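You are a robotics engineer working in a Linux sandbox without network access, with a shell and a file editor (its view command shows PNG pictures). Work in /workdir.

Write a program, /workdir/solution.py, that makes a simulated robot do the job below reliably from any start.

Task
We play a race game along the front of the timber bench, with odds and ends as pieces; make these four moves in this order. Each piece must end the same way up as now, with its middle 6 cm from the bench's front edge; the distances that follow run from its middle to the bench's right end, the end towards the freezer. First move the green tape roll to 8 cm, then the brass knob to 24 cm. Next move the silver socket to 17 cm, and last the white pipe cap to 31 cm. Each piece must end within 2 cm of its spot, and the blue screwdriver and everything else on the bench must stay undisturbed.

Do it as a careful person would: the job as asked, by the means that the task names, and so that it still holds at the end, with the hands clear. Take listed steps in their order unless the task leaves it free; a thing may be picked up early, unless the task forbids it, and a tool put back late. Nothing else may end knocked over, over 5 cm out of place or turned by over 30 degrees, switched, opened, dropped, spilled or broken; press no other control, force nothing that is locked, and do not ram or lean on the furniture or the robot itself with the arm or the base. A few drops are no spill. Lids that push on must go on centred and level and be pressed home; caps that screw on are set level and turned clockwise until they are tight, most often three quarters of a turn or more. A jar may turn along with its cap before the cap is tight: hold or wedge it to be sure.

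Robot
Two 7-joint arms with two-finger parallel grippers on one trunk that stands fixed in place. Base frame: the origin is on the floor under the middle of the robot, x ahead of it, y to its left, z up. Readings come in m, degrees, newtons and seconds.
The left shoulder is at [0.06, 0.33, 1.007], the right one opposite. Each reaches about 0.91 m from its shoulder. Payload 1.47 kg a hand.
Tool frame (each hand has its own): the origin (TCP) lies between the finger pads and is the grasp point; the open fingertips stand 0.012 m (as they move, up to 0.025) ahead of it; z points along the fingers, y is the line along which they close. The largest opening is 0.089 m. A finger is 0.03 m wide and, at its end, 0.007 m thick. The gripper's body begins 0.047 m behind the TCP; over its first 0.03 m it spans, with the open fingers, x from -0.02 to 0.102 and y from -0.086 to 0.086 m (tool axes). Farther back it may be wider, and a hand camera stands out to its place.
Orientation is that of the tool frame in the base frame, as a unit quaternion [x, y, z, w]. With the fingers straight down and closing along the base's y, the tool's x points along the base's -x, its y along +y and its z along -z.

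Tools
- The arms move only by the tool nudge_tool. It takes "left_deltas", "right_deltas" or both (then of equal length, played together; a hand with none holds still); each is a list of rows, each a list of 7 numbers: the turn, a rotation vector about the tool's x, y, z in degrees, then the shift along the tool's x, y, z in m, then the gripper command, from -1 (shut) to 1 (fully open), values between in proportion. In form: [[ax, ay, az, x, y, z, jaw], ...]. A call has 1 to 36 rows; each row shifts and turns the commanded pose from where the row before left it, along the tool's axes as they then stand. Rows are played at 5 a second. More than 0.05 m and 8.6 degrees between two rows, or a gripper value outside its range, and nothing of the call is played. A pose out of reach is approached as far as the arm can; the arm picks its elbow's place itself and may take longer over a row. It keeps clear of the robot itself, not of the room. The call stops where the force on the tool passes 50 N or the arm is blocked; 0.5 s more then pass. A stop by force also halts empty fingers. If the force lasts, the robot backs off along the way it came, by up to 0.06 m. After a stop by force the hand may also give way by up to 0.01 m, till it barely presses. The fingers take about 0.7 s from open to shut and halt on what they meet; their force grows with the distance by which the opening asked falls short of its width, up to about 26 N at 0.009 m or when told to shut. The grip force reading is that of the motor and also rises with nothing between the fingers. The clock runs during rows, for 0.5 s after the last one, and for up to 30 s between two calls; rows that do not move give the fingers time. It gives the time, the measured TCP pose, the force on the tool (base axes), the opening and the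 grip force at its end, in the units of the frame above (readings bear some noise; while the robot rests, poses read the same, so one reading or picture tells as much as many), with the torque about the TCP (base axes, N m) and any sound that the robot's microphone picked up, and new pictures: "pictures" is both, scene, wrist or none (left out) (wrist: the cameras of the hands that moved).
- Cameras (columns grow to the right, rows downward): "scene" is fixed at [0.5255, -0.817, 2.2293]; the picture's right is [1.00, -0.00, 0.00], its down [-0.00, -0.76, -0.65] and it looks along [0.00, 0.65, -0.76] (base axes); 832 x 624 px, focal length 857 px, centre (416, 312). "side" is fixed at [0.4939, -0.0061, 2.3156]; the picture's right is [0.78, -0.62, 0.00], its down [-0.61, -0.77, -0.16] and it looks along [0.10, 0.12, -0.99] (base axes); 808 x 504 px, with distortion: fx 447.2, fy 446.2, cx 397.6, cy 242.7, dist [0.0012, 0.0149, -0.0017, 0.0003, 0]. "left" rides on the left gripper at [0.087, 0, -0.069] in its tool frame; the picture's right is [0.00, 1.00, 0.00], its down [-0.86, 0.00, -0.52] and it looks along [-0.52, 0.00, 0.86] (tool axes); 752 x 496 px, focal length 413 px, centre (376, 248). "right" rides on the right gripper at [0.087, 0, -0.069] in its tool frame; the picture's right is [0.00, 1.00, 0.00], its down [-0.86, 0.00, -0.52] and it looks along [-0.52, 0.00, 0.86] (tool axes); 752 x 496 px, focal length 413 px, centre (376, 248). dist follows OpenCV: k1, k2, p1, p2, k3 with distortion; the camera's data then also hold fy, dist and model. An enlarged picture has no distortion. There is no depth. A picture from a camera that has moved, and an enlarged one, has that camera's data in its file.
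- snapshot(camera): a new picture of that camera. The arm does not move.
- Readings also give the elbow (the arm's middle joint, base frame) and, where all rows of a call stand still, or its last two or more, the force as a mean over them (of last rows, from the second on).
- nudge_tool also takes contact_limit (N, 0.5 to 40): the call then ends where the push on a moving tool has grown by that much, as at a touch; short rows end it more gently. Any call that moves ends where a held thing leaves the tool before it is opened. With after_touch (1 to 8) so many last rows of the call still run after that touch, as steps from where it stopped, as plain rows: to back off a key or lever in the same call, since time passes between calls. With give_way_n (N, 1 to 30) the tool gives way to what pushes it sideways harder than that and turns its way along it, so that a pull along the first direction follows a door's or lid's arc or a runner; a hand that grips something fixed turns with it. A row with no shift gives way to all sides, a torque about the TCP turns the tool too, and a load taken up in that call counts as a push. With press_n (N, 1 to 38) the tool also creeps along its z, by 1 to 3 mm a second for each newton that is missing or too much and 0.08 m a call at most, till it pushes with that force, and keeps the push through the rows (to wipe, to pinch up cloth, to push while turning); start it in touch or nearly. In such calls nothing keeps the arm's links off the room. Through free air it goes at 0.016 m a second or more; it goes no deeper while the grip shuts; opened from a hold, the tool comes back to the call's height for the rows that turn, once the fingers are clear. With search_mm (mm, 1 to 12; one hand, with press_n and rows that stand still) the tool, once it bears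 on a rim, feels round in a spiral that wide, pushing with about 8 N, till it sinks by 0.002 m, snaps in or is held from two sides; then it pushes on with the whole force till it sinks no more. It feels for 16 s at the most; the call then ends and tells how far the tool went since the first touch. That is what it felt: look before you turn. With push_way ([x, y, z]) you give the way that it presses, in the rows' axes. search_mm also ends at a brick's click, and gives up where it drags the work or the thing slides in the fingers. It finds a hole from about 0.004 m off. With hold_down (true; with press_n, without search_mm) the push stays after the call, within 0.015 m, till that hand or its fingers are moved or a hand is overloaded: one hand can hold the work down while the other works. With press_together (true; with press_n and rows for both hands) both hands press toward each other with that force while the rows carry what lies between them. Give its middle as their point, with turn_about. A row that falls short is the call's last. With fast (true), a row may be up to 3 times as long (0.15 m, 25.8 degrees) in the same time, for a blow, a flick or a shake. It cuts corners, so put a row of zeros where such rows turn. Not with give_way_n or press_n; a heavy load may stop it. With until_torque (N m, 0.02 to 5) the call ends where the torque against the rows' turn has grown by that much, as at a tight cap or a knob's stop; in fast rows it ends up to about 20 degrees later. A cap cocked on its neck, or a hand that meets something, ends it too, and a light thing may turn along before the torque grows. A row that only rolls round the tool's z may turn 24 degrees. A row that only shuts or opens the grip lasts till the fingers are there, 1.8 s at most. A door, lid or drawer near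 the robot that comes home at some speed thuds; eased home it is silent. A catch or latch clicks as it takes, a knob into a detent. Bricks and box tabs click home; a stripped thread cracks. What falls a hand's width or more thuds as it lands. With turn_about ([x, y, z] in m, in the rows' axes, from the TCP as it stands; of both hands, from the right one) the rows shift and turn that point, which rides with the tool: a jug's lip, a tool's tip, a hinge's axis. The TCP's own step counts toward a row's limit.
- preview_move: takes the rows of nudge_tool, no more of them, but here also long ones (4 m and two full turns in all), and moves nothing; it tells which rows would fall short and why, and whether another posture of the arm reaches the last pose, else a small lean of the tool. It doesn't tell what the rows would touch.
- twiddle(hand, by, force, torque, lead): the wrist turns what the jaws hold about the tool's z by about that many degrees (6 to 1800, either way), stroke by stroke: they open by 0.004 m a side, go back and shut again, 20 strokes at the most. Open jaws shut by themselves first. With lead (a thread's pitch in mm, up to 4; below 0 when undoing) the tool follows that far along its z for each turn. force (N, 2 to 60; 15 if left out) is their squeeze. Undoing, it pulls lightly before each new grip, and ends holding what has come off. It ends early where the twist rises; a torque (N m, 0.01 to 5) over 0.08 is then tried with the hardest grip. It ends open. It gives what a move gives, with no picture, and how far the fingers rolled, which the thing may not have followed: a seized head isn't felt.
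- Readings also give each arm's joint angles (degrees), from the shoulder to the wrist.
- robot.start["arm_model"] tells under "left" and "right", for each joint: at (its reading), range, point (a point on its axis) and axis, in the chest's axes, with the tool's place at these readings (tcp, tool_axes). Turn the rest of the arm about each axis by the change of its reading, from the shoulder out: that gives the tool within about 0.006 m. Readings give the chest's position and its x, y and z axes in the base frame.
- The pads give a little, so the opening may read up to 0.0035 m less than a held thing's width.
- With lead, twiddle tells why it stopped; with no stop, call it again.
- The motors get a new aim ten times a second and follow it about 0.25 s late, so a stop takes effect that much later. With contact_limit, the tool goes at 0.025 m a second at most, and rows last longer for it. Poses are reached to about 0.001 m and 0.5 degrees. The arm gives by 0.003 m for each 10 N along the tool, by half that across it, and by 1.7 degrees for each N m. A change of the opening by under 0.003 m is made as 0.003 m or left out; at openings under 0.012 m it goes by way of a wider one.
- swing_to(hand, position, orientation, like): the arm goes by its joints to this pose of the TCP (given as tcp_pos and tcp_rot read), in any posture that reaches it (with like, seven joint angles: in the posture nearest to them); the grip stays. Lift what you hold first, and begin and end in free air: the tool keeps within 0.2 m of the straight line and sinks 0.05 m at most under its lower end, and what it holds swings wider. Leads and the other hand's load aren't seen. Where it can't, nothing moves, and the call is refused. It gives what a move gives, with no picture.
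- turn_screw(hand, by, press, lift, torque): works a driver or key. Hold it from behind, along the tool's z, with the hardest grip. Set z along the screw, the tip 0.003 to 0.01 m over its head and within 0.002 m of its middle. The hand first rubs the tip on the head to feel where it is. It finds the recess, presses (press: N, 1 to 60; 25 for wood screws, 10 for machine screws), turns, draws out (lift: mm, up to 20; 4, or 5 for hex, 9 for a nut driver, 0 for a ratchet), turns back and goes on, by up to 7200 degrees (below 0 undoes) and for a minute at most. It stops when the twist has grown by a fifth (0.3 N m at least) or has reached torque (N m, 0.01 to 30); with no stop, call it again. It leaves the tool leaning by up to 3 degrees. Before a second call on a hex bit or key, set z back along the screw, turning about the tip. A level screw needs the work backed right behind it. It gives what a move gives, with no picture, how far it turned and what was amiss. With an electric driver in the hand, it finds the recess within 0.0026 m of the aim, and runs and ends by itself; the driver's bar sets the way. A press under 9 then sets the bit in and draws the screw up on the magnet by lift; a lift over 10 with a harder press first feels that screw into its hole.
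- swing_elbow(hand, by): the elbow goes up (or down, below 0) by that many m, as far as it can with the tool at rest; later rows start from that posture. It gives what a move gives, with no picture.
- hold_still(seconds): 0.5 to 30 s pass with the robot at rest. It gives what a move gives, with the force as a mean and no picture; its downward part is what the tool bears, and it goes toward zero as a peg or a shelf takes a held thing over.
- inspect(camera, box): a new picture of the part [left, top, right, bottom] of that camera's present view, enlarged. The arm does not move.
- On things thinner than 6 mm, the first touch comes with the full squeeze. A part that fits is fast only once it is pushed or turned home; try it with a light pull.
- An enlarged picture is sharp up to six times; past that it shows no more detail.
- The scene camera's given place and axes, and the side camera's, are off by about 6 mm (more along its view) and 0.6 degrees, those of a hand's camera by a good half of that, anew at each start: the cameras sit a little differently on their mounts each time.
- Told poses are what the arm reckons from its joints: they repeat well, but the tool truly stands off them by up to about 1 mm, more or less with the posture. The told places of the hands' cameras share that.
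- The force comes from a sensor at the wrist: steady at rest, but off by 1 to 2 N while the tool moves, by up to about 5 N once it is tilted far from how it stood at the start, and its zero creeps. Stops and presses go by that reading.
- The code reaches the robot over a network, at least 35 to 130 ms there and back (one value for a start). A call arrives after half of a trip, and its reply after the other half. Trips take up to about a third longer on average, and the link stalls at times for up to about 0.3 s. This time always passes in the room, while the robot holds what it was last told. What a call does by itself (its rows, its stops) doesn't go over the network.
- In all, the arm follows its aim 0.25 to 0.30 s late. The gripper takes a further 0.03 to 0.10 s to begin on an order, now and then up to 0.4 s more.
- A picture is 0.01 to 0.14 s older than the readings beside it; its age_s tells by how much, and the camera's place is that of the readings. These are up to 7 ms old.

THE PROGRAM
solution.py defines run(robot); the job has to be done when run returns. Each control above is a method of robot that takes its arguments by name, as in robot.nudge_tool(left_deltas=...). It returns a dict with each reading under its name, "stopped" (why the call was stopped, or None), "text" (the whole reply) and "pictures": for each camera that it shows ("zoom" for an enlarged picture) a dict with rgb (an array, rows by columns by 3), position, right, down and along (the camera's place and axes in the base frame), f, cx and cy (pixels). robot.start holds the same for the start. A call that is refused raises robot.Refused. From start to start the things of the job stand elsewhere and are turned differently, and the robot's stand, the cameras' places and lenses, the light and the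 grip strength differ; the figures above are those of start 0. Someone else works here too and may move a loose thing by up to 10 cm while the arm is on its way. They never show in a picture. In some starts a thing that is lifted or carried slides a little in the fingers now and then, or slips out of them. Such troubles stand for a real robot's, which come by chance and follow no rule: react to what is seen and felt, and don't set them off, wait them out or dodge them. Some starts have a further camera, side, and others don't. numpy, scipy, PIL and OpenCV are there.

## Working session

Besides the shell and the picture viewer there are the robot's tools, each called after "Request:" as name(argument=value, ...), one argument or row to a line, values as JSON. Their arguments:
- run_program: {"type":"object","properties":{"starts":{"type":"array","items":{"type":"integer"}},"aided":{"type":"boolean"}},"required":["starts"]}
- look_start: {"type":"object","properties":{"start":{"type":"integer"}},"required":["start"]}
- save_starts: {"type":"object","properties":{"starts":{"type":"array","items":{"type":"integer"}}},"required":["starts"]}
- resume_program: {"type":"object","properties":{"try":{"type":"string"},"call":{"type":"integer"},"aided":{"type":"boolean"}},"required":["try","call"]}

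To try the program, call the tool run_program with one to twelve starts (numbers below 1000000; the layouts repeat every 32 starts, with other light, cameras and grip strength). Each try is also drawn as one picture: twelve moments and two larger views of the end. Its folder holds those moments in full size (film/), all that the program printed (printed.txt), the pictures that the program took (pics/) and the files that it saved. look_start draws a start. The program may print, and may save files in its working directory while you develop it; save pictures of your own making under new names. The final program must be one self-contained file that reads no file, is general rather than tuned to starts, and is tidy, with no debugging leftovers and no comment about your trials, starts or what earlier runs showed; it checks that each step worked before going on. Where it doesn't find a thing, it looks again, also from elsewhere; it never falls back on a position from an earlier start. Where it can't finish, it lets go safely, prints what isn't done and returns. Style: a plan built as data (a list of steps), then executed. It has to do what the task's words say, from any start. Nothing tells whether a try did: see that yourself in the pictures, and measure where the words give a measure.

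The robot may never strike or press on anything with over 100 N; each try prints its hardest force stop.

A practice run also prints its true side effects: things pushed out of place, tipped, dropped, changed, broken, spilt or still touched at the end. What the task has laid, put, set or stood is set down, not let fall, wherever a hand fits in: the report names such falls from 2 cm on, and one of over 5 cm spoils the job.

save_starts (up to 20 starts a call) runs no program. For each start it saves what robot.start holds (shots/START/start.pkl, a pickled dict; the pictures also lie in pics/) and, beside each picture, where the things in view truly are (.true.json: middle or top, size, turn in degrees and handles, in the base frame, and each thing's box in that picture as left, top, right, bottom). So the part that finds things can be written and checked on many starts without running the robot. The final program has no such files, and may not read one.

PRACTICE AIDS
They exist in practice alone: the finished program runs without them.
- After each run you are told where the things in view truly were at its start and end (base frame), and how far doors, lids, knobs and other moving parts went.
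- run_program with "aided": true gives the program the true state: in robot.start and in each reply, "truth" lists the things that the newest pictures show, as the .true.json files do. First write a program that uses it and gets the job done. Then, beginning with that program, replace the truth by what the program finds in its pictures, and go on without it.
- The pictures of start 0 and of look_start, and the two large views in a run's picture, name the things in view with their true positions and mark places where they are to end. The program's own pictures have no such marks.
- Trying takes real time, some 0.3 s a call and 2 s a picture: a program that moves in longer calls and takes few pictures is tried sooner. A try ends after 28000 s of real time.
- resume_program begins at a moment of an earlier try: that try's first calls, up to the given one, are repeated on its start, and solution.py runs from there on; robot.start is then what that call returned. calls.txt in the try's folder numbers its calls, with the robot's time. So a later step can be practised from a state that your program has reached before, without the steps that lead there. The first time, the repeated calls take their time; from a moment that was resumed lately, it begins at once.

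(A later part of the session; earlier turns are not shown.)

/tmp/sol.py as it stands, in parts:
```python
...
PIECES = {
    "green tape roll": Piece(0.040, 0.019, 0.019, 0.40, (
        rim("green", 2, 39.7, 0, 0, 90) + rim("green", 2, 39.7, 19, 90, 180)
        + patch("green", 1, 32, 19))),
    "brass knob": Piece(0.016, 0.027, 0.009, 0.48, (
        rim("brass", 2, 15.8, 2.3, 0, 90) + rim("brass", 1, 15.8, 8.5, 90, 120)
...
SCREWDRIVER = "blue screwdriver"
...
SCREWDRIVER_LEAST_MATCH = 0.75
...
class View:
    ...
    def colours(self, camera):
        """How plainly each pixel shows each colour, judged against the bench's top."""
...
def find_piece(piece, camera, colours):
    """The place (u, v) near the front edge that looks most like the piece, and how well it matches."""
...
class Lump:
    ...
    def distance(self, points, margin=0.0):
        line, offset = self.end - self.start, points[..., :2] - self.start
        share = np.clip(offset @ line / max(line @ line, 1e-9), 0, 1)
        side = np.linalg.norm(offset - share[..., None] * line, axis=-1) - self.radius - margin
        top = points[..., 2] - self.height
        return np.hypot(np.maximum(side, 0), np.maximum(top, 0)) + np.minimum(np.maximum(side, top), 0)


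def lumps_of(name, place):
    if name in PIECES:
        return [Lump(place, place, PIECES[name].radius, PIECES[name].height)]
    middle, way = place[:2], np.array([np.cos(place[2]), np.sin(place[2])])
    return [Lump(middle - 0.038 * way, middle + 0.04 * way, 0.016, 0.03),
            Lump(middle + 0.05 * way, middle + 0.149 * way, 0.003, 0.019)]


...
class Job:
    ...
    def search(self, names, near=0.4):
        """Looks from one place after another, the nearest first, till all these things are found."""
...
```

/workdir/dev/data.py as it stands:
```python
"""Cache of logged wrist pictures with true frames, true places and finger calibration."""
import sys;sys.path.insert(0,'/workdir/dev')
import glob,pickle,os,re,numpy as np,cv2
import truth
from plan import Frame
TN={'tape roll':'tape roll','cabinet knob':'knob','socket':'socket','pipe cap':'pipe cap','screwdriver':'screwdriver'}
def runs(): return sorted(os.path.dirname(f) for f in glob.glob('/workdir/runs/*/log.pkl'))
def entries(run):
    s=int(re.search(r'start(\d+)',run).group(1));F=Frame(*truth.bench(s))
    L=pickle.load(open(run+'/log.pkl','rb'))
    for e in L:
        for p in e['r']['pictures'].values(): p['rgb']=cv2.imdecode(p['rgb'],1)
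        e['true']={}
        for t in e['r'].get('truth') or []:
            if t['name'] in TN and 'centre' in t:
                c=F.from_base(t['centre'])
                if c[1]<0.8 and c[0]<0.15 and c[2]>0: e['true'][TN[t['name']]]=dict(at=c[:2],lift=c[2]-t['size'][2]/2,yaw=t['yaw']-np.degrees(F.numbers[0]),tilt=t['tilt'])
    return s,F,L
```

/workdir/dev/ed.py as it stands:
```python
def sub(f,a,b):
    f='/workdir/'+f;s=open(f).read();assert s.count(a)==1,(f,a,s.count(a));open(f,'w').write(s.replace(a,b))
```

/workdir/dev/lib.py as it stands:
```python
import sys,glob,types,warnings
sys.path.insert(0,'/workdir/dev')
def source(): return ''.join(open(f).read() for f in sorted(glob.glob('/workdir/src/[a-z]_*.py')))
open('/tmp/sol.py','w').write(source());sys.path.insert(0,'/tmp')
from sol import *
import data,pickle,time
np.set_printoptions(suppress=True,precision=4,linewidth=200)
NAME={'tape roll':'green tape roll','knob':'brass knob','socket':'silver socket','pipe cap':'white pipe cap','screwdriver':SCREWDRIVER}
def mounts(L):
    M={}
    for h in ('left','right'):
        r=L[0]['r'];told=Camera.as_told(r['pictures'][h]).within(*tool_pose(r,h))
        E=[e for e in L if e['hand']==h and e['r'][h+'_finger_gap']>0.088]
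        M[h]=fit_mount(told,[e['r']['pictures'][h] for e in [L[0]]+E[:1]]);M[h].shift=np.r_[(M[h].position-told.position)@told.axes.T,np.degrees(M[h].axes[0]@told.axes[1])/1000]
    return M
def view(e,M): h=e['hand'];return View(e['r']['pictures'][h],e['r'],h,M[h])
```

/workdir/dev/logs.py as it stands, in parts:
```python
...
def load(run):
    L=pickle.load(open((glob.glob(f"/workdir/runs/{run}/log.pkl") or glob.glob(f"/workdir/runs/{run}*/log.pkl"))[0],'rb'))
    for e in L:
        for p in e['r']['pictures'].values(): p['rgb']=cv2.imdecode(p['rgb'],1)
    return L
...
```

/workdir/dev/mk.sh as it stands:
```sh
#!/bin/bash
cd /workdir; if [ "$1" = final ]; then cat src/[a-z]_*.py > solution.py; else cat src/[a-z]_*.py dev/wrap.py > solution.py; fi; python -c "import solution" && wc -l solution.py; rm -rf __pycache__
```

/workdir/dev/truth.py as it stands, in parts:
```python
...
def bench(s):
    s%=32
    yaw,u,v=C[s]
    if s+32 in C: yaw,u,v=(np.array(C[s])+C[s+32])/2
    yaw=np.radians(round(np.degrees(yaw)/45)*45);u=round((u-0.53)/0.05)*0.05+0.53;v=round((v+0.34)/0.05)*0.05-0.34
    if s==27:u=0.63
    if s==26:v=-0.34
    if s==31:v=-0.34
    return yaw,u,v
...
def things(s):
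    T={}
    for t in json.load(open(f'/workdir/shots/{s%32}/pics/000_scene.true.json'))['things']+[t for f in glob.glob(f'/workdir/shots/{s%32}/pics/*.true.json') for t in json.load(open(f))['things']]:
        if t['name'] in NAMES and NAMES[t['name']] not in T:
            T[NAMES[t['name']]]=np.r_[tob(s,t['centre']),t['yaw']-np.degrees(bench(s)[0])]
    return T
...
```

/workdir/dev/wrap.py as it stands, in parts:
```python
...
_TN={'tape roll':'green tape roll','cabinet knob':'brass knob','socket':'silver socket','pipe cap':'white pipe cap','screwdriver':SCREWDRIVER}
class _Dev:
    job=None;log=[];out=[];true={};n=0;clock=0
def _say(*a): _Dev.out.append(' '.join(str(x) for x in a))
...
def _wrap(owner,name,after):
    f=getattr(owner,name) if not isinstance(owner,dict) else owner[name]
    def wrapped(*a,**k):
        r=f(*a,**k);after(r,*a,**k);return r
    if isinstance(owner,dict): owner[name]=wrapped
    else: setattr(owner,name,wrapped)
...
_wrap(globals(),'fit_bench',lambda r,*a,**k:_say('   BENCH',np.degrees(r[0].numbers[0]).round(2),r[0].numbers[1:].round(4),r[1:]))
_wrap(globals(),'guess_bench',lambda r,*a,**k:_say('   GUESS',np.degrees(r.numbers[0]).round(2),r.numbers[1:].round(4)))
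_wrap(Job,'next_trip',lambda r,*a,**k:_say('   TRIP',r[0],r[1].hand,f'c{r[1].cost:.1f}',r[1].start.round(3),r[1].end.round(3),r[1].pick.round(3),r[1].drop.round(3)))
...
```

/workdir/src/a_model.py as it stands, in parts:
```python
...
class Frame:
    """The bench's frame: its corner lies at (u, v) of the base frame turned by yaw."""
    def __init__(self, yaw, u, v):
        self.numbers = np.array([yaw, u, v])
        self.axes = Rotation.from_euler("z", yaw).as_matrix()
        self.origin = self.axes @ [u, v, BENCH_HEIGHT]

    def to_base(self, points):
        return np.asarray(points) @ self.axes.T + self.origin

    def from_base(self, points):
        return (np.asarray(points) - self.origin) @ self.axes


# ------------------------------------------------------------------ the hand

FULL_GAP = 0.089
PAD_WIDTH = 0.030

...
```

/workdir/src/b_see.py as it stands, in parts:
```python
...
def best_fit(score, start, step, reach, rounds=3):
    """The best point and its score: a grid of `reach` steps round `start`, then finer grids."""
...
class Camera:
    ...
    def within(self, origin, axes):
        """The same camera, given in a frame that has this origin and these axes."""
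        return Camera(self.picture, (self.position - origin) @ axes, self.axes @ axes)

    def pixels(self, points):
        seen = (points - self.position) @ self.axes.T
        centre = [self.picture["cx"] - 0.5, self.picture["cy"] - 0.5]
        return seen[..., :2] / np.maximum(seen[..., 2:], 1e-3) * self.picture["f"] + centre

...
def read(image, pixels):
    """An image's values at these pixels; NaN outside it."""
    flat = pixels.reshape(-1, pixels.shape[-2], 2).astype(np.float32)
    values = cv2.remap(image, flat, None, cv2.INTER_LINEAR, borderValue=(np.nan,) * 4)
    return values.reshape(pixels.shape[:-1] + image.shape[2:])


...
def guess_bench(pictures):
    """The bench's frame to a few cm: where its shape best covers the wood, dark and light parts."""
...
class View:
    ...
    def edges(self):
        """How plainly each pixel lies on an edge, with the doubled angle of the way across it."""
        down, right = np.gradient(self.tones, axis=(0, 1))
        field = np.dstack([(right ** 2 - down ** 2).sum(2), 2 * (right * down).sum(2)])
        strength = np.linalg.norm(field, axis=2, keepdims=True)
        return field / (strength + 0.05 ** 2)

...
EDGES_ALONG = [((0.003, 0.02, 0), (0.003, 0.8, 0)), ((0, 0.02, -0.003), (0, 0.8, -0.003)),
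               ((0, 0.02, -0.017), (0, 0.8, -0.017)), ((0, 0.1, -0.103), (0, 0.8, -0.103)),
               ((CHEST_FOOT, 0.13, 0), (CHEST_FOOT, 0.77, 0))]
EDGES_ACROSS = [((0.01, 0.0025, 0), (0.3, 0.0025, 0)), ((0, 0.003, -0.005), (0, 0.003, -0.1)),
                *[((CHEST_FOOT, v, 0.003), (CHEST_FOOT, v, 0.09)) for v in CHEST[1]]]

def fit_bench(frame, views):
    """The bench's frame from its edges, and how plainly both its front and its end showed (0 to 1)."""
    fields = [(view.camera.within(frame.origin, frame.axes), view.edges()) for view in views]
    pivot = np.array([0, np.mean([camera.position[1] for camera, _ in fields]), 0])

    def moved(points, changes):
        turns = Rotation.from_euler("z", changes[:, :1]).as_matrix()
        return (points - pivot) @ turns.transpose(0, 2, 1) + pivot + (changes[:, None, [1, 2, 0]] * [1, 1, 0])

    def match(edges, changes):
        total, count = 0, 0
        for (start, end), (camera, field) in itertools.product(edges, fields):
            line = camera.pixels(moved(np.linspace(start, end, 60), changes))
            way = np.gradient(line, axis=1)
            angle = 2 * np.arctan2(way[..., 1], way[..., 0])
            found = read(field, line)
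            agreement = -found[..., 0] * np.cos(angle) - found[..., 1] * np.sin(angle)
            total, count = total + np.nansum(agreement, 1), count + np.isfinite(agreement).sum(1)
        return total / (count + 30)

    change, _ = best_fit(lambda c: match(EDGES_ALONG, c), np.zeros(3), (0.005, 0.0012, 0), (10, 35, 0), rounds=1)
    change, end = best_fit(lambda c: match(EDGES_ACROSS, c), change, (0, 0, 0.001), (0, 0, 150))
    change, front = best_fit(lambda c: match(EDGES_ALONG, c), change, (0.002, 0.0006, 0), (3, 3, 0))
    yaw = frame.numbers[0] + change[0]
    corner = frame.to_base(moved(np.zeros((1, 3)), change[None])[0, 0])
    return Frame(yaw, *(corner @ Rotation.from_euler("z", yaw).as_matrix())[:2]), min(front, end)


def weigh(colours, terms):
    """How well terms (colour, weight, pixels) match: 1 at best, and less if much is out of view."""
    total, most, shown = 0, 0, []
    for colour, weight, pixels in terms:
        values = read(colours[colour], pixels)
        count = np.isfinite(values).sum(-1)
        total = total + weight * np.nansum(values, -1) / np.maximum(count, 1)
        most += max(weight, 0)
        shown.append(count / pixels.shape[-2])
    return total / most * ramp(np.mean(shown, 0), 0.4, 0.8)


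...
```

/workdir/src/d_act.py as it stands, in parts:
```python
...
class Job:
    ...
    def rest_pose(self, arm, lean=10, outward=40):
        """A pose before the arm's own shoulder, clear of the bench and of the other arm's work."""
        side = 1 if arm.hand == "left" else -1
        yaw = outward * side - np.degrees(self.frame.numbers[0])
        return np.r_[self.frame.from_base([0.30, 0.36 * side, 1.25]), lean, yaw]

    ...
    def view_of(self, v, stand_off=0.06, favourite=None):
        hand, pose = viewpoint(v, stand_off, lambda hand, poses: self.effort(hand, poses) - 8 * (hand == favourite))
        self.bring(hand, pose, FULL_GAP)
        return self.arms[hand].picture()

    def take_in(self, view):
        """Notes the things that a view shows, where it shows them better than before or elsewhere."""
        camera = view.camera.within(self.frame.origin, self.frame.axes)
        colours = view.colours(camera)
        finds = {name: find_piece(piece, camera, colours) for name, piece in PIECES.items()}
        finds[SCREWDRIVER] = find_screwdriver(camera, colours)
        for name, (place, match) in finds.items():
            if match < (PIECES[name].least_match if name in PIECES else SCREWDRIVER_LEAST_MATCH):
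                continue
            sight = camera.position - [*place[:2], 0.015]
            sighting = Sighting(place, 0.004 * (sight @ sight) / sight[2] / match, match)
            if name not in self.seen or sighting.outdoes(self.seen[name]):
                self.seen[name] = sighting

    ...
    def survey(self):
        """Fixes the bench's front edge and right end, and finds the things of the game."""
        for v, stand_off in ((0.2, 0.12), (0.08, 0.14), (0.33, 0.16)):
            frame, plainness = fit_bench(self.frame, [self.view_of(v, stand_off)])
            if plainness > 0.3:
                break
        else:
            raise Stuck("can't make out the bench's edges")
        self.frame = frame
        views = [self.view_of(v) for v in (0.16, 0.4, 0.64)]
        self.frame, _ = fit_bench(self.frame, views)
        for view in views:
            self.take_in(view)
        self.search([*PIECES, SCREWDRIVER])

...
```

```bash
cd /workdir; sed -i 's/    if s==27:u=0.63/    if s==27:u,v=0.63,-0.39/' dev/truth.py; cat > /tmp/e3.py <<'EOF'
import sys; sys.path.insert(0,'/workdir/dev')
from ed import sub
f='src/b_see.py'
a=open('/workdir/'+f).read()
i,j=a.index('def fit_bench(frame, views):'),a.index('def weigh(colours, terms):')
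a=a[:i]+'''def fit_bench(frame, view):
    """The bench's frame from its edges, and how plainly both its front and its end showed (0 to 1)."""
    camera, field = view.camera.within(frame.origin, frame.axes), view.edges()
    pivot = camera.position * [0, 1, 0]

    def moved(points, changes):
        turns = Rotation.from_euler("z", changes[:, :1]).as_matrix()
        return (points - pivot) @ turns.transpose(0, 2, 1) + pivot + (changes[:, None, [1, 2, 0]] * [1, 1, 0])

    def match(edges, changes):
        total, count = 0, 0
        for start, end in edges:
            line = camera.pixels(moved(np.linspace(start, end, 60), changes))
            way = np.gradient(line, axis=1)
            angle = 2 * np.arctan2(way[..., 1], way[..., 0])
            found = read(field, line)
            agreement = -found[..., 0] * np.cos(angle) - found[..., 1] * np.sin(angle)
            total, count = total + np.nansum(agreement, 1), count + np.isfinite(agreement).sum(1)
        return total / (count + 30)

    change, _ = best_fit(lambda c: match(EDGES_ALONG, c), np.zeros(3), (0.005, 0.0012, 0), (10, 35, 0), rounds=1)
    change, end = best_fit(lambda c: match(EDGES_ACROSS, c), change, (0, 0, 0.001), (0, 0, 150))
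    change, front = best_fit(lambda c: match(EDGES_ALONG, c), change, (0.002, 0.0006, 0), (3, 3, 0))
    return frame.changed(change[0], moved(np.zeros((1, 3)), change[None])[0, 0]), min(front, end)


def straighten_bench(frame, views):
    """The frame laid along the front edge as these views see it, each of them right before itself."""
    edge = []
    for view in views:
        own, _ = fit_bench(frame, view)
        edge.append(frame.from_base(own.to_base(own.from_base(view.camera.position) * [0, 1, 0])))
    u, v, _ = np.transpose(edge)
    slope, offset = np.polyfit(v, u, 1)
    return frame.changed(-slope, (offset, 0, 0))


'''+a[j:]
open('/workdir/'+f,'w').write(a)
sub('src/a_model.py','''        return (np.asarray(points) - self.origin) @ self.axes
''','''        return (np.asarray(points) - self.origin) @ self.axes

    def changed(self, turn, corner):
        """The frame that is turned by this angle and has its corner at this point of the present one."""
        u, v, _ = self.to_base(corner) @ Rotation.from_euler("z", self.yaw + turn).as_matrix()
        return Frame(self.yaw + turn, u, v)
''')
sub('src/a_model.py','''        self.numbers = np.array([yaw, u, v])
''','''        self.yaw = yaw
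''')
f='src/d_act.py'
sub(f,'self.frame.numbers[0]','self.frame.yaw')
sub(f,'''            frame, plainness = fit_bench(self.frame, [self.view_of(v, stand_off)])
''','''            first = self.view_of(v, stand_off)
            frame, plainness = fit_bench(self.frame, first)
''')
sub(f,'''        self.frame, _ = fit_bench(self.frame, views)
''','''        self.frame = straighten_bench(self.frame, [first, *views])
''')
sub('dev/wrap.py',"class _Dev:","Frame.numbers=property(lambda s:np.r_[s.yaw,(s.origin@s.axes)[:2]])\nclass _Dev:")
sub('dev/wrap.py',"_wrap(globals(),'guess_bench'","_wrap(globals(),'straighten_bench',lambda r,*a,**k:_say('   STRAIGHT',np.degrees(r.numbers[0]).round(2),r.numbers[1:].round(4)))\n_wrap(globals(),'guess_bench'")
sub('dev/lib.py',"import data,pickle,time","Frame.numbers=property(lambda s:np.r_[s.yaw,(s.origin@s.axes)[:2]])\nimport data,pickle,time")
EOF
python /tmp/e3.py; grep -n "numbers" src/*.py | cut -c1-120; cat > dev/t_bench2.py <<'EOF'
from lib import *
import warnings;warnings.simplefilter('ignore')
R=[]
for run in data.runs():
    if not any(a in run for a in sys.argv[1:]): continue
    s,F,L=data.entries(run);M=mounts(L)
    G=guess_bench([L[0]['r']['pictures'][k] for k in ('scene','left','right')])
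    E=[e for e in L if e['tag'] in ('first','survey','survey/view_of/picture')];V=[view(e,M) for e in E]
    def err(G): return np.r_[np.degrees(G.numbers[0]-F.numbers[0]),(F.from_base(G.to_base([[0.06,0.08,0],[0.06,0.31,0],[0.06,0.7,0]]))-[[0.06,0.08,0],[0.06,0.31,0],[0.06,0.7,0]])[:,:2].ravel()[[0,1,2,4]]*1000].round(1)
    G1,a=fit_bench(G,V[0]);G2=straighten_bench(G1,V);per=[fit_bench(G1,v) for v in V]
    loc=[F.from_base(o.to_base(o.from_base(v.camera.position)*[0,1,0]))[0]*1000 for (o,_),v in zip(per,V)]
    R.append(err(G2))
    if np.abs(loc).max()>3 or np.abs(R[-1][1:]).max()>2.8: print(s,err(G2),np.round(loc,1),[round(float(p),2) for _,p in per],flush=True)
R=np.array(R);print(len(R),'yaw, u.08, v, u.31, u.7: mean',R.mean(0),'sd',R.std(0),'max',np.abs(R).max(0))
EOF
python dev/t_bench2.py 010_ 011_ 012_ 013_ 014_
```

```text
src/b_see.py:112:    def cover(numbers):
src/b_see.py:113:        placed, total = Frame(*numbers).to_base(points), 0
src/b_see.py:123:    for numbers in sorted(rough, key=cover, reverse=True)[:4]:
src/b_see.py:125:            simplex = np.vstack([numbers, numbers + size * np.diag([0.1, 0.04, 0.08])])
src/b_see.py:126:            numbers = minimize(lambda x: -cover(x), numbers, method="Nelder-Mead",
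src/b_see.py:128:        fits.append(numbers)
115 [-0.3 -3.2 -1.3 -2.2 -0.4] [-2.5 -2.6 -2.4 -0.5] [0.61, 0.59, 0.03, 0.65]
40 yaw, u.08, v, u.31, u.7: mean [ 0.0025 -0.4125 -0.4    -0.42   -0.4425] sd [0.1405 1.002  1.166  0.6947 0.9088] max [0.3 3.2 2.7 2.2 2.5]
```

```bash
cd /workdir; cat > dev/t_stats.py <<'EOF'
from lib import *
import warnings;warnings.simplefilter('ignore')
from multiprocessing import Pool
def one(run):
    s,F,L=data.entries(run);M=mounts(L);R=[]
    for e in L[1:]:
        if 'picture' not in e['tag']: continue
        v=view(e,M);cam=v.camera.within(F.origin,F.axes);col=v.colours(cam)
        for n,name in NAME.items():
            if name not in PIECES: continue
            p,q=find_piece(PIECES[name],cam,col);t=e['true'].get(n)
            R.append(dict(run=run.split('/')[-1],n=e['n'],tag=e['tag'],name=n,q=q,p=p,true=None if t is None else t['at'],cam=cam.position))
    return R
if __name__=='__main__':
    runs=[r for r in data.runs() if any(a in r for a in sys.argv[1:])]
    with Pool(2) as P: R=sum(P.map(one,runs),[])
    pickle.dump(R,open('/tmp/stats.pkl','wb'))
EOF
cat > dev/t_stats2.py <<'EOF'
import pickle,numpy as np
R=pickle.load(open('/tmp/stats.pkl','rb'))
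for n in ('tape roll','knob','socket','pipe cap'):
    Q=[r for r in R if r['name']==n]
    for r in Q: r['err']=9 if r['true'] is None else np.linalg.norm(r['p']-r['true']);r['near']=r['true'] is not None and abs(r['true'][1]-r['cam'][1])<0.07
    T=sorted([r for r in Q if r['near']],key=lambda r:r['q']*(r['err']<0.012));Fa=sorted([r for r in Q if r['err']>0.012],key=lambda r:-r['q'])
    f=lambda r:f"{r['run'][4:]}#{r['n']} q{r['q']:.2f} {r['p'].round(3).tolist()}"+(f" e{r['err']*1000:.0f}" if r['err']<9 else '')
    print(n,len(T),'near views; q pct',np.percentile([r['q'] for r in T],[2,10,50]).round(2),'hover err max',max(r['err'] for r in T if 'attempt/picture' in r['tag'] and r['err']<0.012).round(4))
    print('  low true:',*map(f,T[:6]),sep='\n     ');print('  high false:',*map(f,Fa[:5]),sep='\n     ')
EOF
time OMP_NUM_THREADS=1 python dev/t_stats.py 010_ 011_ 012_ 013_ 014_ && python dev/t_stats2.py
```

```text
tape roll 154 near views; q pct [0.7  0.81 0.95] hover err max 0.003
  low true:
     start30#15 q0.66 [0.107, 0.309] e2
     start30#23 q0.67 [0.058, 0.077] e2
     start115#25 q0.69 [0.057, 0.08] e3
     start26#92 q0.70 [0.058, 0.078] e2
     start26#84 q0.71 [0.058, 0.105] e2
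     start26#72 q0.71 [0.058, 0.12] e2
  high false:
     start117#52 q0.24 [0.039, 0.113] e39
     start109#28 q0.22 [0.066, 0.108] e29
     start201#41 q0.21 [0.068, 0.107] e29
     start113#39 q0.21 [0.064, 0.111] e33
     start209#63 q0.21 [0.078, 0.103] e29
knob 252 near views; q pct [0.52 0.66 0.92] hover err max 0.0068
  low true:
     start109#30 q0.31 [0.119, 0.417] e37
     start205#30 q0.31 [0.121, 0.429] e38
     start23#28 q0.45 [0.109, 0.4] e1
     start26#48 q0.46 [0.054, 0.236] e7
     start115#50 q0.50 [0.058, 0.239] e5
     start36#49 q0.52 [0.059, 0.239] e3
  high false:
     start209#54 q0.38 [0.131, 0.82] e585
     start36#53 q0.38 [0.129, 0.822] e588
     start63#11 q0.37 [0.136, 0.83] e489
     start113#54 q0.36 [0.129, 0.819] e584
     start207#10 q0.36 [0.138, 0.829] e491
socket 175 near views; q pct [0.56 0.8  0.92] hover err max 0.0093
  low true:
     start27#29 q0.49 [0.134, 0.493] e133
     start200#27 q0.45 [0.091, 0.363] e106
     start205#28 q0.45 [0.02, 0.423] e2
     start40#27 q0.47 [0.108, 0.458] e9
     start125#29 q0.63 [0.106, 0.438] e2
     start205#8 q0.68 [0.019, 0.423] e1
  high false:
     start27#54 q0.68 [0.12, 0.557] e391
     start107#60 q0.67 [0.049, 0.312] e141
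     start208#62 q0.66 [0.129, 0.241] e103
     start208#53 q0.61 [0.052, 0.704] e535
     start205#40 q0.60 [0.101, 0.026] e405
pipe cap 143 near views; q pct [0.6  0.8  0.97] hover err max 0.005
  low true:
     start26#96 q0.50 [0.03, 0.514] e117
     start26#27 q0.50 [0.03, 0.514] e118
     start203#41 q0.52 [0.113, 0.521] e1
     start210#55 q0.61 [0.112, 0.611] e2
     start203#43 q0.63 [0.115, 0.522] e1
     start208#53 q0.64 [0.113, 0.686] e1
  high false:
     start63#27 q0.59 [0.046, 0.464] e265
     start63#25 q0.58 [0.046, 0.465] e265
     start30#13 q0.55 [0.049, 0.313] e159
     start204#11 q0.54 [0.038, 0.61] e202
     start26#9 q0.54 [0.028, 0.492] e105
real	4m57.877s
user	8m37.444s
sys	0m2.284s
```

```bash
cd /workdir; cat > dev/t_stats3.py <<'EOF'
from lib import *
import truth,re,itertools
R=pickle.load(open('/tmp/stats.pkl','rb'));Fa={}
for (run,n),G in itertools.groupby(R,key=lambda r:(r['run'],r['n'])):
    G=sorted(G,key=lambda r:-r['q']);T=truth.things(int(re.search(r'start(\d+)',run)[1]));a=np.radians(T['driver'][2])
    lumps=lumps_of(SCREWDRIVER,np.r_[T['driver'][:2]-0.051*np.array([np.cos(a),np.sin(a)]),a])
    for r in G:
        P=PIECES[NAME[r['name']]];r['err']=9 if r['true'] is None else np.linalg.norm(r['p']-r['true'])
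        d=min(l.distance(np.r_[r['p'],0],0.5*P.radius) for l in lumps)
        if d<=0:
            if r['err']<0.012 and r['q']>0.45: print('dropped true',run,n,r['name'],r['q'])
            continue
        if r['q']>=P.least_match: lumps+=lumps_of(NAME[r['name']],r['p'])
        if r['err']>0.012: Fa.setdefault(r['name'],[]).append(r)
for k,L in Fa.items():
    print(k,*[f"{r['run'][4:]}#{r['n']} q{r['q']:.2f} {r['p'].round(3).tolist()}" for r in sorted(L,key=lambda r:-r['q'])[:6]],sep='\n    ')
for run in ('013_start109','014_start205'): print([(r['n'],round(float(r['q']),2),r['cam'][:2].round(2).tolist()) for r in R if r['run']==run and r['name']=='socket' and r['err']<0.012])
EOF
python dev/t_stats3.py; cat dev/show.py
```

```text
socket
    start208#62 q0.66 [0.129, 0.241]
    start208#53 q0.61 [0.052, 0.704]
    start205#40 q0.60 [0.101, 0.026]
    start125#56 q0.59 [0.071, 0.616]
    start120#52 q0.59 [0.076, 0.608]
    start209#52 q0.57 [0.066, 0.635]
pipe cap
    start109#28 q0.50 [0.021, 0.424]
    start63#45 q0.48 [0.075, 0.001]
    start26#70 q0.48 [0.026, 0.01]
    start205#28 q0.48 [0.03, 0.428]
    start26#48 q0.48 [0.082, 0.161]
    start37#47 q0.47 [0.068, 0.008]
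knob
    start209#54 q0.38 [0.131, 0.82]
    start36#53 q0.38 [0.129, 0.822]
    start63#11 q0.37 [0.136, 0.83]
    start113#54 q0.36 [0.129, 0.819]
    start207#10 q0.36 [0.138, 0.829]
    start109#10 q0.36 [0.138, 0.829]
tape roll
    start117#52 q0.24 [0.039, 0.113]
    start109#28 q0.22 [0.066, 0.108]
    start201#41 q0.21 [0.068, 0.107]
    start113#39 q0.21 [0.064, 0.111]
    start209#63 q0.21 [0.078, 0.103]
    start36#62 q0.21 [0.08, 0.099]
[(3, 0.83, [-0.16, 0.18]), (8, 0.71, [-0.1, 0.43]), (12, 0.78, [-0.1, 0.43]), (17, 0.91, [-0.09, 0.31]), (28, 0.73, [-0.11, 0.37]), (30, 0.91, [-0.07, 0.42]), (32, 0.72, [-0.1, 0.45]), (43, 0.91, [-0.11, 0.25]), (45, 0.92, [-0.13, 0.41]), (53, 0.95, [-0.09, 0.17]), (66, 0.85, [-0.09, 0.32]), (69, 0.92, [-0.1, 0.19])]
[(3, 0.85, [-0.17, 0.18]), (8, 0.68, [-0.1, 0.43]), (12, 0.79, [-0.09, 0.43]), (17, 0.91, [-0.09, 0.31]), (28, 0.45, [-0.1, 0.38]), (30, 0.91, [-0.07, 0.43]), (32, 0.71, [-0.09, 0.46]), (43, 0.91, [-0.11, 0.27]), (45, 0.87, [-0.13, 0.41]), (53, 0.92, [-0.09, 0.17]), (69, 0.94, [-0.1, 0.18])]
from lib import *
T=[]
for a in sys.argv[1:]:
    run,n=a.split(':');s,F,L=data.entries('/workdir/runs/'+run);e=[e for e in L if e.get('n')==int(n)][0]
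    T.append(e['r']['pictures'][e['hand']]['rgb'][:,:,::-1].copy())
if len(T)%2 and len(T)>1: T.append(T[0]*0)
cv2.imwrite('/workdir/viz/s.png',np.vstack([np.hstack(T[i:i+2]) for i in range(0,len(T),2)]))
```

```bash
cd /workdir; python dev/show.py 014_start205:8 014_start205:28 014_start208:62 014_start205:30
```

```text
(no output)
```

View /workdir/viz/s.png

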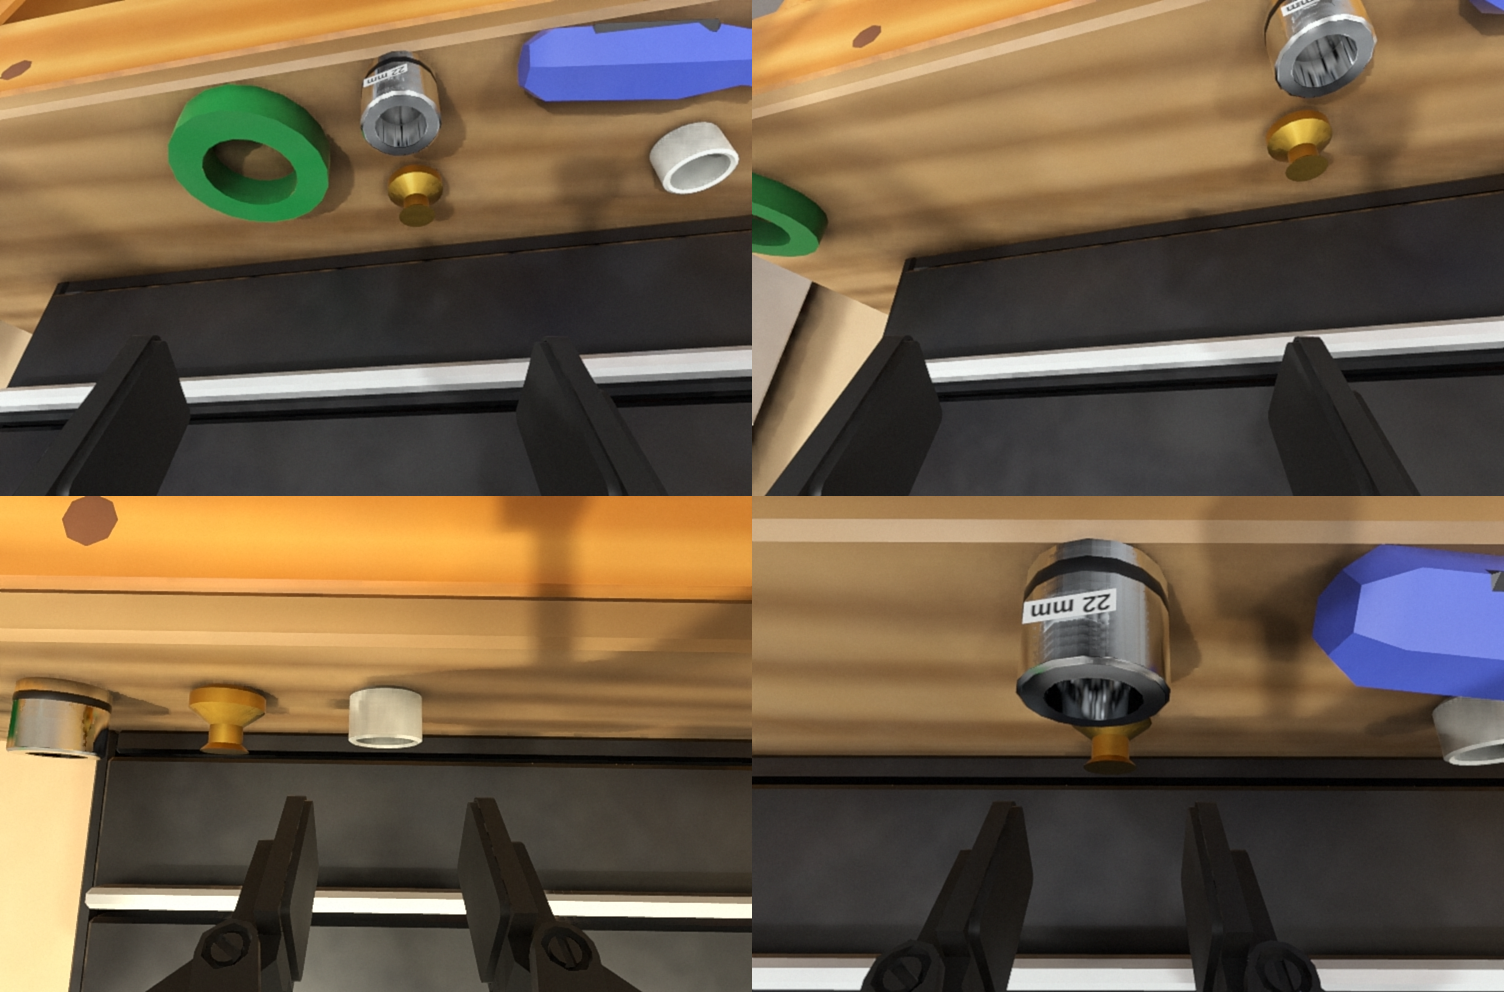

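```bash
cd /workdir; cat > /tmp/e4.py <<'EOF'
import sys; sys.path.insert(0,'/workdir/dev')
from ed import sub
f='src/d_act.py'
sub(f,'''        for name, (place, match) in finds.items():
            if match < (PIECES[name].least_match if name in PIECES else SCREWDRIVER_LEAST_MATCH):
                continue
''','''        claimed = []  # one thing can pass for another, so a place goes to its best match
        for name, (place, match) in sorted(finds.items(), key=lambda find: -find[1][1]):
            if match < (PIECES[name].least_match if name in PIECES else SCREWDRIVER_LEAST_MATCH):
                continue
            if any(lump.distance(np.r_[place[:2], 0]) < 0.008 for lump in claimed):
                continue
            claimed += lumps_of(name, place)
''')
EOF
python /tmp/e4.py; dev/mk.sh
```

```text
1012 solution.py
```

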